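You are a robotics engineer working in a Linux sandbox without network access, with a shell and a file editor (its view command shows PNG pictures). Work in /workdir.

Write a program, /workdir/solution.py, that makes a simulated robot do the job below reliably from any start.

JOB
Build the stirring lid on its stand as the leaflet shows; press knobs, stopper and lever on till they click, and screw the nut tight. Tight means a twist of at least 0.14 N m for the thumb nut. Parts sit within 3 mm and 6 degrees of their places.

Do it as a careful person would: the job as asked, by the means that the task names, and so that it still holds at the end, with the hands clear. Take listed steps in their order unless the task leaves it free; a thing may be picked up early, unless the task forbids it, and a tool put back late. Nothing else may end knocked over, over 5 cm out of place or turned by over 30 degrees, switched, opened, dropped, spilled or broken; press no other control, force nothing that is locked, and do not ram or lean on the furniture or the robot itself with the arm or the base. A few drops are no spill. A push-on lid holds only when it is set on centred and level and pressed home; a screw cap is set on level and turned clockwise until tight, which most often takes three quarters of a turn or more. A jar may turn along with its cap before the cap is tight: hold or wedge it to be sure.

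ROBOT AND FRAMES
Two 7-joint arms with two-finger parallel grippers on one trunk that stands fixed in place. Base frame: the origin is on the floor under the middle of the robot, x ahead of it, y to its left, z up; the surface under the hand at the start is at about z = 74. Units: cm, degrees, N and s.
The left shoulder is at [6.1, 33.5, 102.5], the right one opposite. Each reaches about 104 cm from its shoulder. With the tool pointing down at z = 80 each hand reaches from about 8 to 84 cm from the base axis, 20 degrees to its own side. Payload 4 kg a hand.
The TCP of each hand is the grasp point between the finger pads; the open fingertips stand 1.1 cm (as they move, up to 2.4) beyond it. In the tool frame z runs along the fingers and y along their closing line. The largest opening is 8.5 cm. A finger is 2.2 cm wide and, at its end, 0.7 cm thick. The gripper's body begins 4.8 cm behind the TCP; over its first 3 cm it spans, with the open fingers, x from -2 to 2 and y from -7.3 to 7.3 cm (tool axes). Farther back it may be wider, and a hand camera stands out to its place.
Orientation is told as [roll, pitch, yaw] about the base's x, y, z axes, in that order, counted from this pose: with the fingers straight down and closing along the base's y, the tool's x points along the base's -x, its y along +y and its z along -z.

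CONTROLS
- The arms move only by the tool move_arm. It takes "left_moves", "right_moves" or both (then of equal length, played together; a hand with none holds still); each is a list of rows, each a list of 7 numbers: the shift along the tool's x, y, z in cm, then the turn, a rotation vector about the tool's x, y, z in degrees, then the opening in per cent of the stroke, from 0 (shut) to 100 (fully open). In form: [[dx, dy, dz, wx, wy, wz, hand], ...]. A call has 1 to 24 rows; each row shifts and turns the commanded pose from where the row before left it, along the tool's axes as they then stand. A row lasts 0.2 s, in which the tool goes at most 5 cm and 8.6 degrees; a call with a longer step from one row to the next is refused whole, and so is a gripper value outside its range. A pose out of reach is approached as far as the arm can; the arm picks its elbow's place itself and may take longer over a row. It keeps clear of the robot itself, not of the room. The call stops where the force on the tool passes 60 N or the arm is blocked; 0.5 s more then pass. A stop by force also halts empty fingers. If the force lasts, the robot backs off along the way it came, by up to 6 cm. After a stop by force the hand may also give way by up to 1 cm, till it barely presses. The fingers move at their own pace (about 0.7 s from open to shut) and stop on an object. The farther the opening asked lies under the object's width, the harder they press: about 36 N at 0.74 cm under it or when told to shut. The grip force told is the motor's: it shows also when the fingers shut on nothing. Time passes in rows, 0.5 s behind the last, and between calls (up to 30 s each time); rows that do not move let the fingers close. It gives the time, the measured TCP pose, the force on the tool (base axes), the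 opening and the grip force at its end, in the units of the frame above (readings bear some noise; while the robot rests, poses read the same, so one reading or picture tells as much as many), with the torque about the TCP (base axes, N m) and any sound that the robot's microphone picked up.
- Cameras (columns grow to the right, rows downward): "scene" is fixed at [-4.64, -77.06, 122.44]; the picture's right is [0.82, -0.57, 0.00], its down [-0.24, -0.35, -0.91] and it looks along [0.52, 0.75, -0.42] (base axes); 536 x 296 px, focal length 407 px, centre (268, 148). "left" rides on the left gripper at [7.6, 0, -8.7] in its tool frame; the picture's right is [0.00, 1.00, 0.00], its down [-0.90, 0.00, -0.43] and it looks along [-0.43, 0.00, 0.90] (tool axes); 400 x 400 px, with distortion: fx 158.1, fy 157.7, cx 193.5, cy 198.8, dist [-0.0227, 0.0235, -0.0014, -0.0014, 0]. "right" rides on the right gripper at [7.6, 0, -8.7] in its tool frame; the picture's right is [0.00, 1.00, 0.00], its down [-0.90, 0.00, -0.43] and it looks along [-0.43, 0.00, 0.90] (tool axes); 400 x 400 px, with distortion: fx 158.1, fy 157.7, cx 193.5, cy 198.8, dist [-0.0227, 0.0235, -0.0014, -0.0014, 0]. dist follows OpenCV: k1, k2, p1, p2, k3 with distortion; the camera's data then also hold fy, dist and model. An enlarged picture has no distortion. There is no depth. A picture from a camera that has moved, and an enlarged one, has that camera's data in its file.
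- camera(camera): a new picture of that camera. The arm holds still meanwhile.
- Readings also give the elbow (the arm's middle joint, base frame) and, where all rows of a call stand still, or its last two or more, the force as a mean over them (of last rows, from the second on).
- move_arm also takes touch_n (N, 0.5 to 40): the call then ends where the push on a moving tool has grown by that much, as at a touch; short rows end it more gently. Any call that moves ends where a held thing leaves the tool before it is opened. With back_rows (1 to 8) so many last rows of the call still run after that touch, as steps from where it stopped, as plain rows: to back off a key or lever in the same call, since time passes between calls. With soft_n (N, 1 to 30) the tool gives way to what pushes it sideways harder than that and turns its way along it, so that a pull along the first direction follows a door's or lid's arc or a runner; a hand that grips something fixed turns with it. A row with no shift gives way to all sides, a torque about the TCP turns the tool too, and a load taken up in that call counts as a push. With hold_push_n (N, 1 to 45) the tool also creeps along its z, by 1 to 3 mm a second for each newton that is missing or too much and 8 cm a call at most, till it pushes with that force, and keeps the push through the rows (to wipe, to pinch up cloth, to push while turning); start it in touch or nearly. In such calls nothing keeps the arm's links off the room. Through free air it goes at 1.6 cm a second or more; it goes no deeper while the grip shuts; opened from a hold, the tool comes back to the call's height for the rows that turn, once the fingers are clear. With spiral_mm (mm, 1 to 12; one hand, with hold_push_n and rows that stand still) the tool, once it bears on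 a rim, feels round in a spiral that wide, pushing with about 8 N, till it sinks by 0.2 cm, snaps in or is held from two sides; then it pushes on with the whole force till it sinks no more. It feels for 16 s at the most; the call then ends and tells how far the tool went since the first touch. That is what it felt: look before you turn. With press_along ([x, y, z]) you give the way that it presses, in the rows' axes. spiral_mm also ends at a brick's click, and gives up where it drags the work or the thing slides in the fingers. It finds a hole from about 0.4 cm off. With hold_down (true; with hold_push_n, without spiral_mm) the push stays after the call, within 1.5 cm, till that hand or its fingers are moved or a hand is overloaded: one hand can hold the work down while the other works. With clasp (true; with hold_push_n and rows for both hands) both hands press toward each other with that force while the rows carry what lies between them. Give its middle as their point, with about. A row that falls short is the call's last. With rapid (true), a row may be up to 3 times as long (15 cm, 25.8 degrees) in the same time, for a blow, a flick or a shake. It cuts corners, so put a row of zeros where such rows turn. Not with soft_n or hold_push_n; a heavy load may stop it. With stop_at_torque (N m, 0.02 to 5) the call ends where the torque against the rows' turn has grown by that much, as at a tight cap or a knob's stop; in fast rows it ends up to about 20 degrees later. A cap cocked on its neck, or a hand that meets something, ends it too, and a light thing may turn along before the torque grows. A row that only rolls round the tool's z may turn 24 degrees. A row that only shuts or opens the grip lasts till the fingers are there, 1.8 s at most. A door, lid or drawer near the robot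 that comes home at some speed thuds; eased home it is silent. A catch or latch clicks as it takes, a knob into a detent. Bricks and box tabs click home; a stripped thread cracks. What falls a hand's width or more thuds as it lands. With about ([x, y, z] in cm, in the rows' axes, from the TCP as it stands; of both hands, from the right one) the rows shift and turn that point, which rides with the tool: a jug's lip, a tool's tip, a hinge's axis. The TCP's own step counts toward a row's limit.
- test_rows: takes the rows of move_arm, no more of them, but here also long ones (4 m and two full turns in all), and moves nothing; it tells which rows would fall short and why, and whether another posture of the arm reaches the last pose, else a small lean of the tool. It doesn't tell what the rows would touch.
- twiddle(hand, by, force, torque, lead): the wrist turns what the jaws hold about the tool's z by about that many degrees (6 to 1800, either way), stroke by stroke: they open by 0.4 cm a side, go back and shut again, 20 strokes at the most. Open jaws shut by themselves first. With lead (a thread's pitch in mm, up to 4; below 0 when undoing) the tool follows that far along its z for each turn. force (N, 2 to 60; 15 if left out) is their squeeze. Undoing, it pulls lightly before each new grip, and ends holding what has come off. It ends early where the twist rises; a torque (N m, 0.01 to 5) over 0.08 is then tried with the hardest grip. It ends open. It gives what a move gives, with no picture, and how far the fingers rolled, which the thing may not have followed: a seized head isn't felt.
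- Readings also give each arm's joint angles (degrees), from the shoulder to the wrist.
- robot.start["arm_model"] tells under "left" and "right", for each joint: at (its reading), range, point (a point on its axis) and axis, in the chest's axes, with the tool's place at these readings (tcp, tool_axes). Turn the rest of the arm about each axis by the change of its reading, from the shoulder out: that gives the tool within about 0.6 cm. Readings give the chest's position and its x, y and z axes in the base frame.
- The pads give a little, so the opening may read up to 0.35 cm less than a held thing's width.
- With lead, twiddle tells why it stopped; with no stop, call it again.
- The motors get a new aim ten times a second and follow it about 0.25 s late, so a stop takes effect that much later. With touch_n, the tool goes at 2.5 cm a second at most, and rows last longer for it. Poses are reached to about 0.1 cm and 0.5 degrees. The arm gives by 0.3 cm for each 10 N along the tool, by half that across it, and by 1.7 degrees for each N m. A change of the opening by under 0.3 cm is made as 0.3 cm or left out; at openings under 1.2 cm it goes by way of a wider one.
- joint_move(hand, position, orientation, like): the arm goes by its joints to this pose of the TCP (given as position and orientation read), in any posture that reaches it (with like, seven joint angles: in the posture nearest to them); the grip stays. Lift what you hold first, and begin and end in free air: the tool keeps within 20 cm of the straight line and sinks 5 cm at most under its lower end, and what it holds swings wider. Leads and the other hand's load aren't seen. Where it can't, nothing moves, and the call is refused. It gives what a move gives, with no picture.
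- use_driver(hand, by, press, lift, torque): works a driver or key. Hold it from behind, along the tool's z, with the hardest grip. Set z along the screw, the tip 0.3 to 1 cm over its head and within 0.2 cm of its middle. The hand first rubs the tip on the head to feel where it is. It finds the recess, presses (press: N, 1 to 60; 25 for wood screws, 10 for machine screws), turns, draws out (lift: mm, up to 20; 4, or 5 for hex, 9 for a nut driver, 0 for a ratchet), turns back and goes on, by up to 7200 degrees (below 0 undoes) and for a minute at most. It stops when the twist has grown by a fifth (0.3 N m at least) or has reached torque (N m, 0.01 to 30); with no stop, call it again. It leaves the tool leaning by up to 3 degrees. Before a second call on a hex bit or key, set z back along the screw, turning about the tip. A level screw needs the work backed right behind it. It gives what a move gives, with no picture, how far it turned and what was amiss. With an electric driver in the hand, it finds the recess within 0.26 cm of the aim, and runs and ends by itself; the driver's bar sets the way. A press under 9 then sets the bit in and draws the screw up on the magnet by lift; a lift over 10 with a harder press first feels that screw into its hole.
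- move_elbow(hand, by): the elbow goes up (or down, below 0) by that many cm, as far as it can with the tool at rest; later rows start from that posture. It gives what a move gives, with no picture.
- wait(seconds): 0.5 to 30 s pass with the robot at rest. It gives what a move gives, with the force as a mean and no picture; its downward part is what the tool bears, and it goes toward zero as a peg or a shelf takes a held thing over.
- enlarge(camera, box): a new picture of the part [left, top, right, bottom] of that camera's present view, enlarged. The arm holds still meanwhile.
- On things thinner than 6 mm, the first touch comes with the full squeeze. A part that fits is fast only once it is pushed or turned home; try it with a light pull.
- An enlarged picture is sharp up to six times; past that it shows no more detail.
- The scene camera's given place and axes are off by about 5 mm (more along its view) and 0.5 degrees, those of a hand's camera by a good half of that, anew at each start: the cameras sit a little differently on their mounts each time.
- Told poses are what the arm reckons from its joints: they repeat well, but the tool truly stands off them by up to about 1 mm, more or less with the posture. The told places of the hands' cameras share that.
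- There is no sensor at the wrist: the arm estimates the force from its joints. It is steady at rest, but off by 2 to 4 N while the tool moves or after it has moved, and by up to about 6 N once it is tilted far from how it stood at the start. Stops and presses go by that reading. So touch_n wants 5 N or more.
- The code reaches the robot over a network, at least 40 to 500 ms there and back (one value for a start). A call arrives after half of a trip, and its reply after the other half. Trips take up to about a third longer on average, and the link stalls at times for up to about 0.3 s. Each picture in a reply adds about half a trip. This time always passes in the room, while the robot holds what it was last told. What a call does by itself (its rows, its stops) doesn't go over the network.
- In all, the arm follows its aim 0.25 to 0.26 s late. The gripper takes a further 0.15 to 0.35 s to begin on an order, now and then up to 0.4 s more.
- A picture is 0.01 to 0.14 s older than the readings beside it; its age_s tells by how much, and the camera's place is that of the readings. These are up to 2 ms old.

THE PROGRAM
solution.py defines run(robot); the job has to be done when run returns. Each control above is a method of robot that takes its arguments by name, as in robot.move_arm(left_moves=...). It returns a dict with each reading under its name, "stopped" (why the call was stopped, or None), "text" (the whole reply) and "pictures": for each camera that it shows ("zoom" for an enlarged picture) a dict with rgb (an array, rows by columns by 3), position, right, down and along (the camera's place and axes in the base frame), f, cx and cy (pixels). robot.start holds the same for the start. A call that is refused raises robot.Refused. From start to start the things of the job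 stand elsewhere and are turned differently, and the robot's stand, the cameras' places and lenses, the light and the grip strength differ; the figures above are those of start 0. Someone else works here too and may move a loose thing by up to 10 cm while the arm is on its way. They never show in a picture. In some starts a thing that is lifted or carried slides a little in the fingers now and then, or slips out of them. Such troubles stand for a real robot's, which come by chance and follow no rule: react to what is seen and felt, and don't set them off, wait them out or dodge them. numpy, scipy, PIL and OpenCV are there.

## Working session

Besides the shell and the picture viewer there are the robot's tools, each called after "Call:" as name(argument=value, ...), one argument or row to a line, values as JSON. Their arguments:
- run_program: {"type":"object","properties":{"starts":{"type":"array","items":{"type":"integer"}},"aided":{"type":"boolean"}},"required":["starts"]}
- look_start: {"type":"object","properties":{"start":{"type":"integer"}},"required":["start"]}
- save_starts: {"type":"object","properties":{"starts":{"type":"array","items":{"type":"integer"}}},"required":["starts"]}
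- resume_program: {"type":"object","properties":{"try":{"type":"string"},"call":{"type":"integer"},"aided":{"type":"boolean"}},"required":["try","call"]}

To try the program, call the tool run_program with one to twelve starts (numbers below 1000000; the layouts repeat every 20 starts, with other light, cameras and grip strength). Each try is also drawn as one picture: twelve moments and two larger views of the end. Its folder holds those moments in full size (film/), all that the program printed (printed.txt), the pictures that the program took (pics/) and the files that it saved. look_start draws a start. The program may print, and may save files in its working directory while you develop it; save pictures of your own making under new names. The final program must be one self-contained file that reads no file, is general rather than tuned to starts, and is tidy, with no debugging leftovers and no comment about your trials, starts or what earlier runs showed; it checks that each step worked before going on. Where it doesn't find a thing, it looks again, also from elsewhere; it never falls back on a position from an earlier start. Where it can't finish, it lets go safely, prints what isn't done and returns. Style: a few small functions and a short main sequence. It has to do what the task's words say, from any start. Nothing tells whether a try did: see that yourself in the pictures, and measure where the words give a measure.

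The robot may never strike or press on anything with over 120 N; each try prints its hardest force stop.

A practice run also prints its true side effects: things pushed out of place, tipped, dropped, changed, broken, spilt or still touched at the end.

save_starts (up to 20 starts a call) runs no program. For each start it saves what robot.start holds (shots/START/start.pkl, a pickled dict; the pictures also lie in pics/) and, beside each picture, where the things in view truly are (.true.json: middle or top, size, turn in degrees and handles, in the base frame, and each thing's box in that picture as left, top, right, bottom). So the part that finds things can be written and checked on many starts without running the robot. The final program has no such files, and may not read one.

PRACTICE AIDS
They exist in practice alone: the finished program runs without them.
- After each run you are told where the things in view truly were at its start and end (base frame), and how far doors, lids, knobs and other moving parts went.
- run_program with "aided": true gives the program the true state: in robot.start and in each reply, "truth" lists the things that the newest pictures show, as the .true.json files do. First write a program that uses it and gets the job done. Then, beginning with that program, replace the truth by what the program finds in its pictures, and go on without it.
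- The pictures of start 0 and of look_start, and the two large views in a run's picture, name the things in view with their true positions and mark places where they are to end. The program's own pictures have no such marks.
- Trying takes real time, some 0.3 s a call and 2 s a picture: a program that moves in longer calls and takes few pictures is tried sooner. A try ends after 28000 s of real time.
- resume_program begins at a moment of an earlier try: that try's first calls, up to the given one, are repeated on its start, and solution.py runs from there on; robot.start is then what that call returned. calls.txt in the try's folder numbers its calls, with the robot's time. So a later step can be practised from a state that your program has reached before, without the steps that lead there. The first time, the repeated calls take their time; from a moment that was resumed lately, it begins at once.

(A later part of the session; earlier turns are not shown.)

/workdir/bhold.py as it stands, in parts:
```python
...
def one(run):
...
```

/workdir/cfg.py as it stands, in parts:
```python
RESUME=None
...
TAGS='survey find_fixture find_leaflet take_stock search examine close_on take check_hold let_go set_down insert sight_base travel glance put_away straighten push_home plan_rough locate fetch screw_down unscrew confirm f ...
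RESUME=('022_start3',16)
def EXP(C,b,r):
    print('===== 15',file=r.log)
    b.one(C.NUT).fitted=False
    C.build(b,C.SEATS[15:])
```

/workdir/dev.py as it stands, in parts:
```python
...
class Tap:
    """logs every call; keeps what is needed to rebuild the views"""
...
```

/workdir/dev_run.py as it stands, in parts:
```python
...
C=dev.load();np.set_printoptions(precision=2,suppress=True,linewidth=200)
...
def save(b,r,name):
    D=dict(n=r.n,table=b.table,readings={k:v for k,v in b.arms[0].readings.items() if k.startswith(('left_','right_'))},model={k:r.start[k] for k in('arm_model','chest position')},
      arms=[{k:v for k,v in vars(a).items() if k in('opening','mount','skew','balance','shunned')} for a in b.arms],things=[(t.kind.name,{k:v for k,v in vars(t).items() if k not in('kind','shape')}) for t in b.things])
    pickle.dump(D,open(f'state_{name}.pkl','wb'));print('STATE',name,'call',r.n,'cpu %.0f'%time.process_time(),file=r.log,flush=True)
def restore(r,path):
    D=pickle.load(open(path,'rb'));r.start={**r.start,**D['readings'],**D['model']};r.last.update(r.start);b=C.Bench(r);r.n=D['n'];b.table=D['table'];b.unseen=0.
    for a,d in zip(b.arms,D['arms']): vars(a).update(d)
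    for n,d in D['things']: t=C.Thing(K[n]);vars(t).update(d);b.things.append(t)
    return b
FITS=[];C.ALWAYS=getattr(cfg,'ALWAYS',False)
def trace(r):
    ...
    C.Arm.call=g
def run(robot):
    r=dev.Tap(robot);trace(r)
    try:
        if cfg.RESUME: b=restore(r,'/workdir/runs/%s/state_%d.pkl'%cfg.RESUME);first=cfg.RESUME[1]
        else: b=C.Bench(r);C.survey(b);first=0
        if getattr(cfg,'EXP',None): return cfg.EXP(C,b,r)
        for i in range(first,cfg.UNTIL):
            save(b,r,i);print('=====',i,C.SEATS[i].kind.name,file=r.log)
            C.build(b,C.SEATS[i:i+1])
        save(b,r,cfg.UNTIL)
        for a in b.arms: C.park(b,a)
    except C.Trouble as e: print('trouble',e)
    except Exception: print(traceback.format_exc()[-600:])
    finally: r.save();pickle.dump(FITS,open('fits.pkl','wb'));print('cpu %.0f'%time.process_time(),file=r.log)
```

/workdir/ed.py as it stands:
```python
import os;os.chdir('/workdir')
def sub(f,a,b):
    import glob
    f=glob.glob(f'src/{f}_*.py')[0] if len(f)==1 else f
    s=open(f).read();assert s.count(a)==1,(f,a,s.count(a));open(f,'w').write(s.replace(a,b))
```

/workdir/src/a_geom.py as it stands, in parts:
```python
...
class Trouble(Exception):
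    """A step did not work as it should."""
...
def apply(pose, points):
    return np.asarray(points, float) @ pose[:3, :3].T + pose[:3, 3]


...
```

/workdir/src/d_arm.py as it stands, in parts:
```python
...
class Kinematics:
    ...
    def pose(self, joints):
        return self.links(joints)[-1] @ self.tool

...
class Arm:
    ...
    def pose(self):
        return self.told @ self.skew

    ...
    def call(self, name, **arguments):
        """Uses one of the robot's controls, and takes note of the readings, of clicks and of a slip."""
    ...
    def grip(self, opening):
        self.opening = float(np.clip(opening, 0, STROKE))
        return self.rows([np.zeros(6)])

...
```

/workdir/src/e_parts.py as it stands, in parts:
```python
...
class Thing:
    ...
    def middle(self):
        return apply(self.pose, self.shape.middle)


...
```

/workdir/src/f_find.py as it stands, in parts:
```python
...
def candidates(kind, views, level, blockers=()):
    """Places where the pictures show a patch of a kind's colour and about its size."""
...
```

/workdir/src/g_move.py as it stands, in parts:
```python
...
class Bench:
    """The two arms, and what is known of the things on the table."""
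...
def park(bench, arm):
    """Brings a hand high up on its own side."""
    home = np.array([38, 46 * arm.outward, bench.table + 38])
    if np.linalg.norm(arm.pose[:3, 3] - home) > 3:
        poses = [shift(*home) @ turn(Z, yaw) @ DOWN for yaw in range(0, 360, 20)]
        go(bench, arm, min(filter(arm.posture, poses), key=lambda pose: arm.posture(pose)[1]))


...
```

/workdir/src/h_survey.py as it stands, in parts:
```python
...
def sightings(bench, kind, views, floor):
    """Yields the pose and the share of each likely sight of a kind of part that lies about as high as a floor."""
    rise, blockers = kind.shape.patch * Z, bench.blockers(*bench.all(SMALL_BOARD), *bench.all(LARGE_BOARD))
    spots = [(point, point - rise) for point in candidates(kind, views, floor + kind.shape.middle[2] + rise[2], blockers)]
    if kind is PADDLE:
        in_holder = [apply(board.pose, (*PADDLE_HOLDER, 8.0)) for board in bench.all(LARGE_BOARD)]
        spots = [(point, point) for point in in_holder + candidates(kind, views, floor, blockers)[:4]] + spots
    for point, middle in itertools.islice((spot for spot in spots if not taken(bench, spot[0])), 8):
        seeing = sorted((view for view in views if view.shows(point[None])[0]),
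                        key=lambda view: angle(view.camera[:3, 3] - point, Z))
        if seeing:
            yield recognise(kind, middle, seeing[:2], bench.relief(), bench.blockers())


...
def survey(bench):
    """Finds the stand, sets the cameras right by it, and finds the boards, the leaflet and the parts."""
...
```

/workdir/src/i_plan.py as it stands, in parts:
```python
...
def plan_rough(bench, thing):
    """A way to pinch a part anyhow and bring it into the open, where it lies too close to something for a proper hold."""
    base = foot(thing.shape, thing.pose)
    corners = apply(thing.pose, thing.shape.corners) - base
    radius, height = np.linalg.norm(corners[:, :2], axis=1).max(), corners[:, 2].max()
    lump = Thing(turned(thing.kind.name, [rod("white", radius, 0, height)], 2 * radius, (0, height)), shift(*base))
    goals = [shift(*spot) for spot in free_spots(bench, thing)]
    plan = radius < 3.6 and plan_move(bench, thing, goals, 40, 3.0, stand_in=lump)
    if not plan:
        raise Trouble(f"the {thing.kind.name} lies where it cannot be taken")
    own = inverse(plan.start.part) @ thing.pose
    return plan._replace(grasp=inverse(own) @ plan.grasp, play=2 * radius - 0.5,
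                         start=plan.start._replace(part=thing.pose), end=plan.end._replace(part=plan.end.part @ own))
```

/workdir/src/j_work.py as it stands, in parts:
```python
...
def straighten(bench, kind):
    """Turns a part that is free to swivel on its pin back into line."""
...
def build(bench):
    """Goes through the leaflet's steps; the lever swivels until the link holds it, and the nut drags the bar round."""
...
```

```bash
cd /workdir && cat > e1.py <<'E'
from ed import sub
sub('h','''    spots = [(point, point - rise) for point in candidates(kind, views, floor + kind.shape.middle[2] + rise[2], blockers)]
''','''    level = floor + kind.shape.middle[2] + rise[2]
    spots = [(point, point - rise) for point in candidates(kind, views, level, blockers)]
''')
sub('i','''"""A way to pinch a part anyhow and bring it into the open, where it lies too close to something for a proper hold."""''','''"""A way to pinch a part anyhow and bring it into the open, where it lies too cramped for a proper hold."""''')
s=open('dev_run.py').read()
i=s.index('def run(robot):')
s=s[:i]+'''def droptest(r):
    """practice only: opens the fingers once for each part, to try the recovery"""
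    rng=np.random.default_rng(int(r.start['pictures']['scene']['rgb'].sum()));S=dict(k=None);call=C.Arm.call
    def g(a,name,**k):
        out=call(a,name,**k)
        if S['k'] is not None and a.held and name in('move_arm','joint_move') and r.tag in('take','travel','insert') and not k.get('touch_n'):
            S['k']-=1
            if S['k']<0:
                S['k']=None;was=a.opening;print('   DROP',a.held.kind.name,r.tag,C.apply(a.pose@a.hold,a.held.shape.middle),file=r.log)
                a.grip(a.width+1.0);a.grip(0 if was==0 else was);raise C.Trouble('it was dropped for the test')
        return out
    C.Arm.call=g
    def arm(i):
        S['k']=int(rng.choice(cfg.DROPS)) if i in cfg.DROP_SEATS else None
    return arm
def run(robot):
    r=dev.Tap(robot);trace(r);arm=droptest(r) if getattr(cfg,'DROPS',None) else None
    install=C.install;first=cfg.RESUME[1] if cfg.RESUME else 0
    class Done(Exception): pass
    def inst(b,seat):
        i=[s is seat for s in C.SEATS].index(True)
        if i<first: return
        save(b,r,i)
        if i>=cfg.UNTIL: raise Done
        print('=====',i,seat.kind.name,file=r.log)
        if arm: arm(i)
        try: install(b,seat)
        except C.Trouble as e:
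            print('FAILED',i,e);print('   TROUBLE FAILED',e,file=r.log)
            if not arm or i<2: raise
            t=next(t for t in b.all(seat.kind) if not t.fitted);t.fitted=True
    C.install=inst;straighten=C.straighten
    C.straighten=lambda b,k:straighten(b,k) if not(k is C.LEVER and first>9 and not b.one(C.NUT).fitted) else None
    if arm: C.print=lambda *a:None
    try:
        if cfg.RESUME: b=restore(r,'/workdir/runs/%s/state_%d.pkl'%cfg.RESUME)
        else: b=C.Bench(r);C.survey(b)
        if getattr(cfg,'EXP',None): return cfg.EXP(C,b,r)
        try: C.build(b);save(b,r,16)
        except Done: pass
        for a in b.arms: C.park(b,a)
    except C.Trouble as e: print('trouble',e)
    except Exception: print(traceback.format_exc()[-600:])
    finally: r.save();pickle.dump(FITS,open('fits.pkl','wb'));print('cpu %.0f'%time.process_time(),file=r.log)
'''
open('dev_run.py','w').write(s)
s=open('cfg.py').read();s=s[:s.index("RESUME=('022")]+"DROPS=[0,0,0,0,1,2,3]\nDROP_SEATS=set(range(16))-{3,4}\n";open('cfg.py','w').write(s)
E
python3 e1.py; cat cfg.py; python3 -c "import dev_run"; (OMP_NUM_THREADS=1 python3 bsurvey.py '022*' ; OMP_NUM_THREADS=1 python3 bhold.py 022 | tail -15) 2>&1 | cut -c1-200
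```

```text
RESUME=None
UNTIL=16
TAGS='survey find_fixture find_leaflet take_stock search examine close_on take check_hold let_go set_down insert sight_base travel glance put_away straighten push_home plan_rough locate fetch screw_down unscrew confirm fasten restock recover'.split()
DROPS=[0,0,0,0,1,2,3]
DROP_SEATS=set(range(16))-{3,4}
022_start14 22s 
022_start16 20s 
022_start18 20s 
022_start3 16s 
022_start5 19s 
022_start6 20s 
drive bar     18 before 0.06/0.10 y0.8 after 0.06/0.10 y0.8
knob          126 before 0.07/0.23 y0.0 after 0.07/0.23 y0.0
lever         23 before 0.12/0.72 y5.2 after 0.07/0.16 y2.2 | 16:776 0.58>0.04 y5>1 r5 | 16:871 0.72>0.16 y0>2 r26 | 16:877 0.25>0.04 y1>0 r5
lid           18 before 0.09/0.28 y6.9 after 0.08/0.20 y1.0 | 16:152 0.28>0.06 y7>0 r7
link frame    18 before 0.05/0.10 y0.5 after 0.05/0.10 y0.5
long spring   18 before 0.11/0.24 y0.0 after 0.11/0.24 y0.0
paddle        18 before 0.07/0.16 y0.9 after 0.07/0.16 y0.9
seal          20 before 0.09/0.24 y0.0 after 0.09/0.24 y0.0
short spring  18 before 0.07/0.18 y0.0 after 0.07/0.18 y0.0
shutter       18 before 0.09/0.22 y0.9 after 0.09/0.22 y0.9
stopper       34 before 0.07/0.30 y0.0 after 0.07/0.30 y0.0 | 5:512 0.30>0.30 y0>0 r0
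thumb nut     23 before 0.06/0.12 y0.0 after 0.06/0.12 y0.0
washer        18 before 0.08/0.20 y0.0 after 0.07/0.13 y0.0
```

```bash
cd /workdir && cat cfg.py && cat solution.py && wc -l src/*.py && cat dev_run.py && ls
```

```text
RESUME=None
UNTIL=16
TAGS='survey find_fixture find_leaflet take_stock search examine close_on take check_hold let_go set_down insert sight_base travel glance put_away straighten push_home plan_rough locate fetch screw_down unscrew confirm fasten restock recover'.split()
DROPS=[0,0,0,0,1,2,3]
DROP_SEATS=set(range(16))-{3,4}
import sys; sys.path.insert(0,'/workdir')
from dev_run import run
  104 src/a_geom.py
  130 src/b_shape.py
  237 src/c_view.py
  189 src/d_arm.py
  195 src/e_parts.py
   98 src/f_find.py
  157 src/g_move.py
  243 src/h_survey.py
  160 src/i_plan.py
  343 src/j_work.py
 1856 total
"""dev harness: traces, state snapshots; config in cfg.py (RESUME=(run, seat index), UNTIL)"""
import dev,numpy as np,os,pickle,time,functools,traceback,cfg
C=dev.load();np.set_printoptions(precision=2,suppress=True,linewidth=200)
K=dev.kinds(C);SH={id(k.shape):n for n,k in K.items()};TN={getattr(C,v).name:k for k,v in dev.NAMES.items()}
def ps(T,shape=None):
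    m=T[:3,3] if shape is None else C.apply(T,shape.middle)
    return '%s t%.1f y%.1f'%(m,C.angle(T[:3,2],C.Z),C.heading(T[:3,0]))
def desc(p):
    if not p: return None
    a,b=p.start.part@p.grasp,p.end.part@p.grasp
    return '%s %.1f w%.1f pick(%.1f tilt %.0f yaw %.0f o%.1f) place(%.1f tilt %.0f yaw %.0f o%.1f) end tilt %.0f'%(p.arm.side[0],p.cost,p.width,p.start.cost,C.angle(a[:3,2],-C.Z),C.heading(-a[:3,0]),p.start.opening,p.end.cost,C.angle(b[:3,2],-C.Z),C.heading(-b[:3,0]),p.end.opening,C.angle(p.end.part[:3,2],C.Z))
def save(b,r,name):
    D=dict(n=r.n,table=b.table,readings={k:v for k,v in b.arms[0].readings.items() if k.startswith(('left_','right_'))},model={k:r.start[k] for k in('arm_model','chest position')},
      arms=[{k:v for k,v in vars(a).items() if k in('opening','mount','skew','balance','shunned')} for a in b.arms],things=[(t.kind.name,{k:v for k,v in vars(t).items() if k not in('kind','shape')}) for t in b.things])
    pickle.dump(D,open(f'state_{name}.pkl','wb'));print('STATE',name,'call',r.n,'cpu %.0f'%time.process_time(),file=r.log,flush=True)
def restore(r,path):
    D=pickle.load(open(path,'rb'));r.start={**r.start,**D['readings'],**D['model']};r.last.update(r.start);b=C.Bench(r);r.n=D['n'];b.table=D['table'];b.unseen=0.
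    for a,d in zip(b.arms,D['arms']): vars(a).update(d)
    for n,d in D['things']: t=C.Thing(K[n]);vars(t).update(d);b.things.append(t)
    return b
FITS=[];C.ALWAYS=getattr(cfg,'ALWAYS',False)
def trace(r):
    stack=[];init=C.View.__init__
    def vinit(v,*a): init(v,*a);v.n=r.n
    C.View.__init__=vinit
    def true(name,m):
        T=[t for t in r.last.get('truth') or [] if t['name']==TN.get(name)]
        if not T: return ''
        t=min(T,key=lambda t:np.linalg.norm(t['centre']-m));return 'ERR %s true t%d y%d'%(m-t['centre'],t['tilt'],t['yaw'])
    def wrap(name,show=None):
        f=getattr(C,name,None)
        if f is None: return
        def g(*a,**k):
            stack.append(name);old=r.tag
            if not show: r.tag=name
            try: out=f(*a,**k)
            except C.Trouble as e:
                if not getattr(e,'told',0): print('   TROUBLE',name,e,file=r.log,flush=True);e.told=1
                raise
            finally: stack.pop();r.tag=old
            if show:
                s=show(out,*a,**k)
                if s is not None: print('  ',name,s,file=r.log,flush=True)
            return out
        setattr(C,name,g)
    def sfit(out,shape,pose,views,*a,**k):
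        if {'recognise','find_fixture','find_leaflet','take_stock','refit','restock','seen_in_hand'}&set(stack) or stack[-1:]==['straighten']: return None
        n=SH.get(id(shape),'?');m=C.apply(out[0],shape.middle)
        FITS.append(dict(name=n,stack=list(stack),pose=pose,views=[v.n for v in views],args=a,reach=k.get('reach'),out=out,blockers=[(SH[id(s)],p) for s,p in k.get('blockers',())],truth=[t for t in r.last.get('truth') or [] if t['name']==TN.get(n)]))
        if k.get('reach')==.1: return 'stay %.2f'%out[1]
        return '%s %.2f %s moved %s %s'%(n,out[1],ps(out[0],shape),m-C.apply(pose,shape.middle),true(n,m))
    def shand(out,kind,pose,view):
        m=C.apply(out,kind.shape.middle);n=kind.name
        FITS.append(dict(name=n,stack=['check_hold'],pose=pose,views=[view.n],reach=.1,out=(out,0),truth=[t for t in r.last.get('truth') or [] if t['name']==TN.get(n)]))
        return '%s %s moved %s %s'%(n,ps(out,kind.shape),m-C.apply(pose,kind.shape.middle),true(n,m))
    wrap('seen_in_hand',shand);wrap('fit',sfit);wrap('refit',sfit)
    wrap('recognise',lambda out,kind,*a,**k:None if out[1]<.25 and 'survey' in stack else '%s %.2f %s %s'%(kind.name,out[1],ps(out[0],kind.shape),true(kind.name,C.apply(out[0],kind.shape.middle))))
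    wrap('plan_move',lambda out,*a,**k:desc(out));wrap('fit_mount',lambda out,*a,**k:'%.2f'%out);wrap('lower',lambda out,*a,**k:'%.2f'%out);wrap('hole_shows',lambda out,*a,**k:'%.2f'%out)
    for n in cfg.TAGS: wrap(n)
    call=C.Arm.call;was={}
    def g(a,name,**k):
        out=call(a,name,**k)
        if not a.held or name=='twiddle': was.pop(a.side,None)
        elif out.get('truth'):
            m=C.apply(a.pose@a.hold,a.held.shape.middle);T=[t for t in out['truth'] if t['name']==TN[a.held.kind.name]]
            if not T: return out
            t=min(T,key=lambda t:np.linalg.norm(t['centre']-m));p=C.apply(C.inverse(a.pose),t['centre']);tilt=t['tilt']-C.angle((a.pose@a.hold)[:3,2],C.Z)
            q=was.setdefault(a.side,(p,tilt))
            if np.linalg.norm(p-q[0])>.2 or abs(tilt-q[1])>3.5:
                print('   SLIDE',a.held.kind.name,'tool',p-q[0],'world',a.pose[:3,:3]@(p-q[0]),'tilt %.0f true t%d y%d w%.2f'%(tilt-q[1],t['tilt'],t['yaw'],a.width),file=r.log,flush=True);was[a.side]=(p,tilt)
        return out
    C.Arm.call=g
def droptest(r):
    """practice only: opens the fingers once for each part, to try the recovery"""
    rng=np.random.default_rng(int(r.start['pictures']['scene']['rgb'].sum()));S=dict(k=None);call=C.Arm.call
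    def g(a,name,**k):
        out=call(a,name,**k)
        if S['k'] is not None and a.held and name in('move_arm','joint_move') and r.tag in('take','travel','insert') and not k.get('touch_n'):
            S['k']-=1
            if S['k']<0:
                S['k']=None;was=a.opening;print('   DROP',a.held.kind.name,r.tag,C.apply(a.pose@a.hold,a.held.shape.middle),file=r.log)
                a.grip(a.width+1.0);a.grip(0 if was==0 else was);raise C.Trouble('it was dropped for the test')
        return out
    C.Arm.call=g
    def arm(i):
        S['k']=int(rng.choice(cfg.DROPS)) if i in cfg.DROP_SEATS else None
    return arm
def run(robot):
    r=dev.Tap(robot);trace(r);arm=droptest(r) if getattr(cfg,'DROPS',None) else None
    install=C.install;first=cfg.RESUME[1] if cfg.RESUME else 0
    class Done(Exception): pass
    def inst(b,seat):
        i=[s is seat for s in C.SEATS].index(True)
        if i<first: return
        save(b,r,i)
        if i>=cfg.UNTIL: raise Done
        print('=====',i,seat.kind.name,file=r.log)
        if arm: arm(i)
        try: install(b,seat)
        except C.Trouble as e:
            print('FAILED',i,e);print('   TROUBLE FAILED',e,file=r.log)
            if not arm or i<2: raise
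            t=next(t for t in b.all(seat.kind) if not t.fitted);t.fitted=True
    C.install=inst;straighten=C.straighten
    C.straighten=lambda b,k:straighten(b,k) if not(k is C.LEVER and first>9 and not b.one(C.NUT).fitted) else None
    if arm: C.print=lambda *a:None
    try:
        if cfg.RESUME: b=restore(r,'/workdir/runs/%s/state_%d.pkl'%cfg.RESUME)
        else: b=C.Bench(r);C.survey(b)
        if getattr(cfg,'EXP',None): return cfg.EXP(C,b,r)
        try: C.build(b);save(b,r,16)
        except Done: pass
        for a in b.arms: C.park(b,a)
    except C.Trouble as e: print('trouble',e)
    except Exception: print(traceback.format_exc()[-600:])
    finally: r.save();pickle.dump(FITS,open('fits.pkl','wb'));print('cpu %.0f'%time.process_time(),file=r.log)
__pycache__
bak
bhold.py
boards.pkl
bsurvey.py
cal.py
cfg.py
col.py
col2.py
collect.py
collect2.py
conf.py
dev.py
dev_run.py
e1.py
ed.py
ev.py
hole.py
hole2.py
hole3.py
lib0.py
lidm.py
meas.py
mkpanos.py
mounts.pkl
pan
pano.py
pics
pics.py
runs
shots
show.py
solution.py
src
start0
stats.py
stitch.py
t1.py
t10.py
t11.py
t2.py
t3.py
t4.py
t5.py
t6.py
t7.py
t8.py
t9.py
tex.py
truths.py
v
wrist.py
```

```bash
cd /workdir && cat src/j_work.py
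```

```text
# --------------------------------------------------------------------------------------- handling

def lower(arm, goal, pace=0.25):
    """Goes down to a pose unless something is touched first; gives how far above it the hand is."""
    arm.move(goal, pace=pace, touch_n=6.0)
    return arm.pose[2, 3] - goal[2, 3]


def press(arm, force, **options):
    """Bears straight down with a force."""
    arm.rows(np.zeros((3, 6)), hold_push_n=force, press_along=(-Z @ arm.pose[:3, :3]).tolist(), **options)


def locate(bench, thing):
    """Makes sure of where and how a loose part lies, and looks for it if it is gone."""
    for _ in range(3):
        if thing.pose is not None:
            side = 1 if thing.middle[1] > 0 else -1
            if any(examine(bench, arm, thing) for arm in bench.arms[::side]):
                return
        search(bench, thing)
    raise Trouble(f"the {thing.kind.name} cannot be made out")


def glance(bench, arm, thing, pose):
    """Where a part that should be at a pose is seen from where the hand is, and how well."""
    view = arm.look(apply(pose, thing.shape.middle), thing.shape.radius + 1.0)
    seen, share = refit(thing.shape, pose, [view], SLIDING, blockers=bench.blockers(thing))
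    return thing.kind.nearest(seen, pose), share


def apart(thing, a, b):
    """How far a part's middle moves from one pose to another."""
    return np.linalg.norm(apply(a, thing.shape.middle) - apply(b, thing.shape.middle))


def close_on(bench, thing, plan):
    """Closes the fingers on a part, after a last look at it from just above."""
    arm, name = plan.arm, thing.kind.name
    arm.grip(plan.start.opening)
    travel(bench, arm, raised(plan.start.part @ plan.grasp, 4.0))
    seen, share = glance(bench, arm, thing, plan.start.part)
    if share < 0.3 or apart(thing, seen, plan.start.part) > 0.5:
        raise Trouble(f"the {name} is not where it was")
    tool = seen @ plan.grasp
    arm.move(raised(tool, 2.5))
    short = lower(arm, tool)
    if short > 0.3:
        arm.move(raised(tool, 4.0))
        arm.shunned.append(tool)
        raise Trouble(f"the fingers met something beside the {name}")
    if short > 0.12:
        arm.move(raised(tool, short + 0.1))
    arm.grip(plan.width - 0.3 if thing.kind is SEAL else 0)
    ahead, _, deeper = difference(arm.pose, tool)[:3]
    arm.held, arm.hold, arm.gripped = thing, shift(ahead, 0, deeper) @ inverse(plan.grasp), arm.width
    thing.pose = None
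    if not -plan.play < arm.width - plan.width < 0.25:
        let_go(arm, plan.start.opening)
        arm.shunned.append(tool)
        raise Trouble(f"the {name} was not gripped as planned")


def take(bench, thing, plan):
    """Grips a part, lifts it, and makes sure of the hold."""
    close_on(bench, thing, plan)
    plan.arm.move(raised(plan.arm.pose, 3.5), pace=1.0)
    check_hold(plan.arm)


def seen_in_hand(kind, pose, view):
    """Where a part is in the fingers: as it was, unless the picture agrees clearly better with a slide or a turn."""
    across, middle = view.tool[:3, 1], apply(view.tool, [0, 0, fingertip(view.width) - 0.5])
    upward = unit(np.cross(across, middle - view.camera[:3, 3]))
    pivot = frame(upward, across, np.cross(upward, across), middle)
    before = fit(kind.shape, pose, [view], (0.01, 0.05, 0.005, 0.05, 0.05, 0.05), pivot, 0.1)[1]
    tries = [(pose, max(0.45, before + 0.15)),
             refit(kind.shape, pose, [view], (0.5, 0.05, 0.005, 0.05, 0.2, 0.05), pivot)]
    if before < 0.6 and not kind.round:
        for axis, degrees in itertools.product((across, pose[:3, 2]), (-14, -7, 7, 14)):
            guess = about(middle, turn(axis, degrees)) @ pose
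            tries.append(fit(kind.shape, guess, [view], (0.5, 0.05, 0.1, 3, 3, 3), pivot))
    return max(tries, key=lambda pair: pair[1])[0]


def check_hold(arm):
    """Makes sure that the part is still in the fingers, and of where it is there."""
    thing, pose = arm.held, arm.pose @ arm.hold
    if arm.lost_hold():
        raise Trouble(f"the {thing.kind.name} slipped out of the fingers")
    view = arm.look(apply(pose, thing.shape.middle), thing.shape.radius + 0.5)
    arm.hold = inverse(arm.pose) @ seen_in_hand(thing.kind, pose, view)


def let_go(arm, opening):
    """Opens the fingers and lifts them clear."""
    arm.release()
    arm.grip(opening)
    arm.move(raised(arm.pose, 4.0), pace=1.0)


def set_down(bench, plan):
    """Sets the part in hand on the table as planned."""
    arm = plan.arm
    travel(bench, arm, raised(plan.end.part @ inverse(arm.hold), 3.0))
    check_hold(arm)
    tool = plan.end.part @ inverse(arm.hold)
    arm.move(raised(tool, 0.7))
    lower(arm, raised(tool, -0.15), pace=0.12)
    let_go(arm, plan.end.opening)


def put_away(bench, arm):
    """Sets down on the bare table what a hand holds, lying as it does in the fingers."""
    thing = arm.held
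    lift = next(lift for lift in range(1, 60) if bench.headroom(arm, [raised(arm.pose, lift)])[0] > 1.0)
    arm.move(raised(arm.pose, lift), pace=0.5)
    outline = np.vstack([apply(arm.hold, thing.shape.corners), *hand_points(round(arm.width + 1.2, 1))])
    options = []
    for spot, yaw in itertools.product(free_spots(bench, thing), range(0, 360, 30)):
        tool = turn(Z, yaw) @ arm.pose
        tool = shift(*(spot - apply(tool @ arm.hold, thing.shape.middle))) @ tool
        lift = -bench.relief().gaps(tool[None], outline, Relief.EASY)[0]
        if arm.posture(raised(tool, lift)) and arm.posture(raised(tool, lift + 3)):
            options.append((lift + 0.1 * arm.posture(raised(tool, lift))[1], raised(tool, lift)))
    if options:
        travel(bench, arm, raised(min(options, key=lambda option: option[0])[1], 3.0))
    lower(arm, raised(arm.pose, -3.15))
    let_go(arm, arm.width + 1.2)


def fetch(bench, thing, seat):
    """Takes a part so that it can go straight down on its seat, standing it up on the table first if need be."""
    for _ in range(6):
        plan = plan_seating(bench, thing, seat)
        if plan:
            take(bench, thing, plan)
            return plan
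        plan = plan_regrasp(bench, thing) or plan_rough(bench, thing)
        take(bench, thing, plan)
        set_down(bench, plan)
        locate(bench, thing)
    raise Trouble(f"the {thing.kind.name} does not stay upright")


# --------------------------------------------------------------------------------------- building

TIGHT = 0.22
PITCH = 1.25


def sight_base(bench, arm, seat):
    """Looks at what a part goes on, and corrects its place."""
    base = bench.one(seat.base)
    view = arm.look(base.middle, base.shape.radius)
    pose, share = fit(base.shape, base.pose, [view], SLIDING, reach=0.3, blockers=bench.blockers(base))
    if share > 0.3:
        base.pose = pose


def insert(bench, seat, plan):
    """Brings the part in hand over its seat and down on it, feeling for the way in."""
    arm = plan.arm
    spin = inverse(bench.seat_pose(seat)) @ plan.end.part

    def tool_at(height):
        return raised(bench.seat_pose(seat) @ spin @ inverse(arm.hold), height)

    def straight_to(height):
        return raised(arm.pose, tool_at(height)[2, 3] - arm.pose[2, 3])

    travel(bench, arm, tool_at(seat.lead + 2.5))
    entered, arm.clicks = max(seat.lead - 0.8, 0.0), 0
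    for ahead in (0.0, 0.18, -0.18, 0.0):
        for height in (seat.lead + 0.6, seat.lead + 0.3):
            sight_base(bench, arm, seat)
            check_hold(arm)
            arm.move(tool_at(height) @ shift(ahead))
        short = lower(arm, tool_at(entered) @ shift(ahead), 0.15)
        if short > (0.95 if seat.kind is NUT else 0.33):
            press(arm, 8.0, spiral_mm=4.0)
            short = lower(arm, straight_to(entered), 0.15)
        if short < 0.45 and seat.kind is not NUT:
            short = lower(arm, straight_to(0.0), 0.15)
        if short < (0.95 if seat.kind is NUT else 0.45) or (seat.click and arm.clicks):
            return
        arm.move(straight_to(seat.lead + 1.5), pace=0.5)
    arm.shunned.append(tool_at(0.0))
    raise Trouble(f"the {seat.kind.name} does not go down on its seat")


def screw_down(arm):
    """Turns the nut until the wrist has twice felt it come up tight; tells whether it has."""
    tight = 0
    for _ in range(8):
        reply = arm.call("twiddle", hand=arm.side, by=720, force=15, torque=TIGHT, lead=PITCH)
        tight += "rose to the torque" in reply["text"]
        if tight == 2:
            break
    return tight == 2


def push_home(bench, arm, seat):
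    """Presses a part that sits on its pin with the tips of the shut fingers, until it clicks."""
    opening, top = (0.7, 2.3) if seat.kind is LEVER else (0.0, 2 * seat.kind.shape.middle[2])
    tool = swing(arm.pose[:3, 2], -Z) @ arm.pose
    tool = placed(tool, apply(bench.seat_pose(seat), [0, 0, top + fingertip(opening)]))
    travel(bench, arm, raised(tool, 2.0))
    arm.grip(opening)
    lower(arm, raised(tool, -0.3), 0.15)
    for force in (32.0, 44.0):
        if not arm.clicks:
            press(arm, force)
    arm.move(raised(tool, 3.0), pace=1.0)
    arm.grip(3.0)


def fasten(bench, seat, plan):
    """Screws or presses the part in hand home, as its kind wants, and lets go of it."""
    arm = plan.arm
    arm.release()
    tight = seat.kind is not NUT or screw_down(arm)
    if seat.click and seat.kind is not LEVER and not arm.clicks:
        press(arm, 21.0)
    let_go(arm, plan.end.opening)
    if not tight:
        raise Trouble("the thumb nut does not get tight")
    if seat.click and not arm.clicks:
        push_home(bench, arm, seat)


def confirm(bench, arm, thing, seat):
    """Makes sure that a part is on its seat: by its click, by a glance or, in doubt, from several sides."""
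    sight_base(bench, arm, seat)
    thing.pose = goal = bench.seat_pose(seat)
    if seat.click and arm.clicks:
        return
    seen, share = glance(bench, arm, thing, goal)
    if share < 0.5 or apart(thing, seen, goal) > 0.25:
        seen, share = fit(thing.shape, goal, look_round(bench, arm, thing), blockers=bench.blockers(thing))
        if share < 0.25 or apart(thing, seen, goal) > (0.3 if thing.kind is LID else 0.45) or angle(seen[:3, 2], Z) > 8:
            raise Trouble(f"the {thing.kind.name} is not seen on its seat")
    if seat.click:
        print(f"No click was heard from the {thing.kind.name}, though it is down on its seat.")


def straighten(bench, kind):
    """Turns a part that is free to swivel on its pin back into line."""
    thing, goal = bench.one(kind), bench.seat_pose(next(seat for seat in SEATS if seat.kind is kind))
    for _ in range(5):
        views = look_round(bench, bench.arms[0], thing) or look_round(bench, bench.arms[1], thing)
        fits = [fit(thing.shape, goal @ turn(Z, yaw), views, SLIDING, blockers=bench.blockers(thing))
                for yaw in range(-90, 90, 10)]
        thing.pose = max(fits, key=lambda pair: pair[1])[0]
        askew = wrapped(heading(goal[:3, 0]) - heading(thing.pose[:3, 0]), 180)
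        if abs(askew) < 2.5:
            return
        plan = plan_move(bench, thing, [goal], 22, 4.0)
        if not plan:
            break
        with contextlib.suppress(Trouble):
            close_on(bench, thing, plan)
            plan.arm.release()
            plan.arm.move(about(goal[:3, 3], turn(Z, askew)) @ plan.arm.pose)
            let_go(plan.arm, plan.start.opening)
    print(f"The {kind.name} stands askew.")


def recover(bench):
    """Empties the hands, and takes what has fallen to lie on what was under it."""
    for arm in bench.arms:
        for _ in range(3):
            if arm.held and not arm.lost_hold():
                with contextlib.suppress(Trouble):
                    put_away(bench, arm)
        if arm.reading("grasp_force") > 0.5 or arm.held:
            arm.release()
            arm.grip(max(arm.width, arm.gripped) + 1.2)
    for thing in bench.loose():
        corners = apply(thing.pose, thing.shape.corners)
        floor = bench.relief(thing, *bench.all(PADDLE)).height(corners, Relief.EXACT)
        thing.pose = raised(thing.pose, -max((corners[:, 2] - floor).min(), 0.0))


def mount(bench, thing, seat):
    """Brings a part to its seat and fastens it; one that is there already is not lifted again."""
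    locate(bench, thing)
    away = apart(thing, thing.pose, bench.seat_pose(seat))
    if away < 0.3 and not seat.click and seat.kind is not NUT:
        return
    plan = away < 0.65 and seat.kind is NUT and plan_seating(bench, thing, seat)
    if plan:
        close_on(bench, thing, plan)
    else:
        plan = fetch(bench, thing, seat)
        insert(bench, seat, plan)
    fasten(bench, seat, plan)
    confirm(bench, plan.arm, thing, seat)


def install(bench, seat):
    """Mounts a part, beginning anew from wherever it lies if something goes wrong."""
    for arm in bench.arms:
        arm.shunned = []
    for attempt in range(6):
        thing = min((thing for thing in bench.all(seat.kind) if not thing.fitted),
                    key=lambda thing: np.inf if thing.pose is None else -thing.pose[2, 2])
        try:
            if attempt:
                restock(bench)
            mount(bench, thing, seat)
        except Trouble as trouble:
            print(f"Trying again, as {trouble}.")
            recover(bench)
        else:
            thing.fitted = True
            return
    raise Trouble(f"the {seat.kind.name} does not get to its place")


def build(bench):
    """Goes through the leaflet's steps; the lever swivels until the link holds it, and the nut drags the bar round."""
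    for seat in SEATS:
        install(bench, seat)
        if seat.kind is LEVER:
            straighten(bench, LEVER)
    straighten(bench, BAR)
    straighten(bench, LEVER)


def run(robot):
    bench = Bench(robot)
    try:
        survey(bench)
        build(bench)
    except Trouble as trouble:
        left = [thing.kind.name for thing in bench.things if thing.kind not in FIXTURES and not thing.fitted]
        print(f"Stopped, as {trouble}. Not fitted: {', '.join(left) or 'every part'}.")
    for arm in bench.arms:
        with contextlib.suppress(Trouble):
            park(bench, arm)
```

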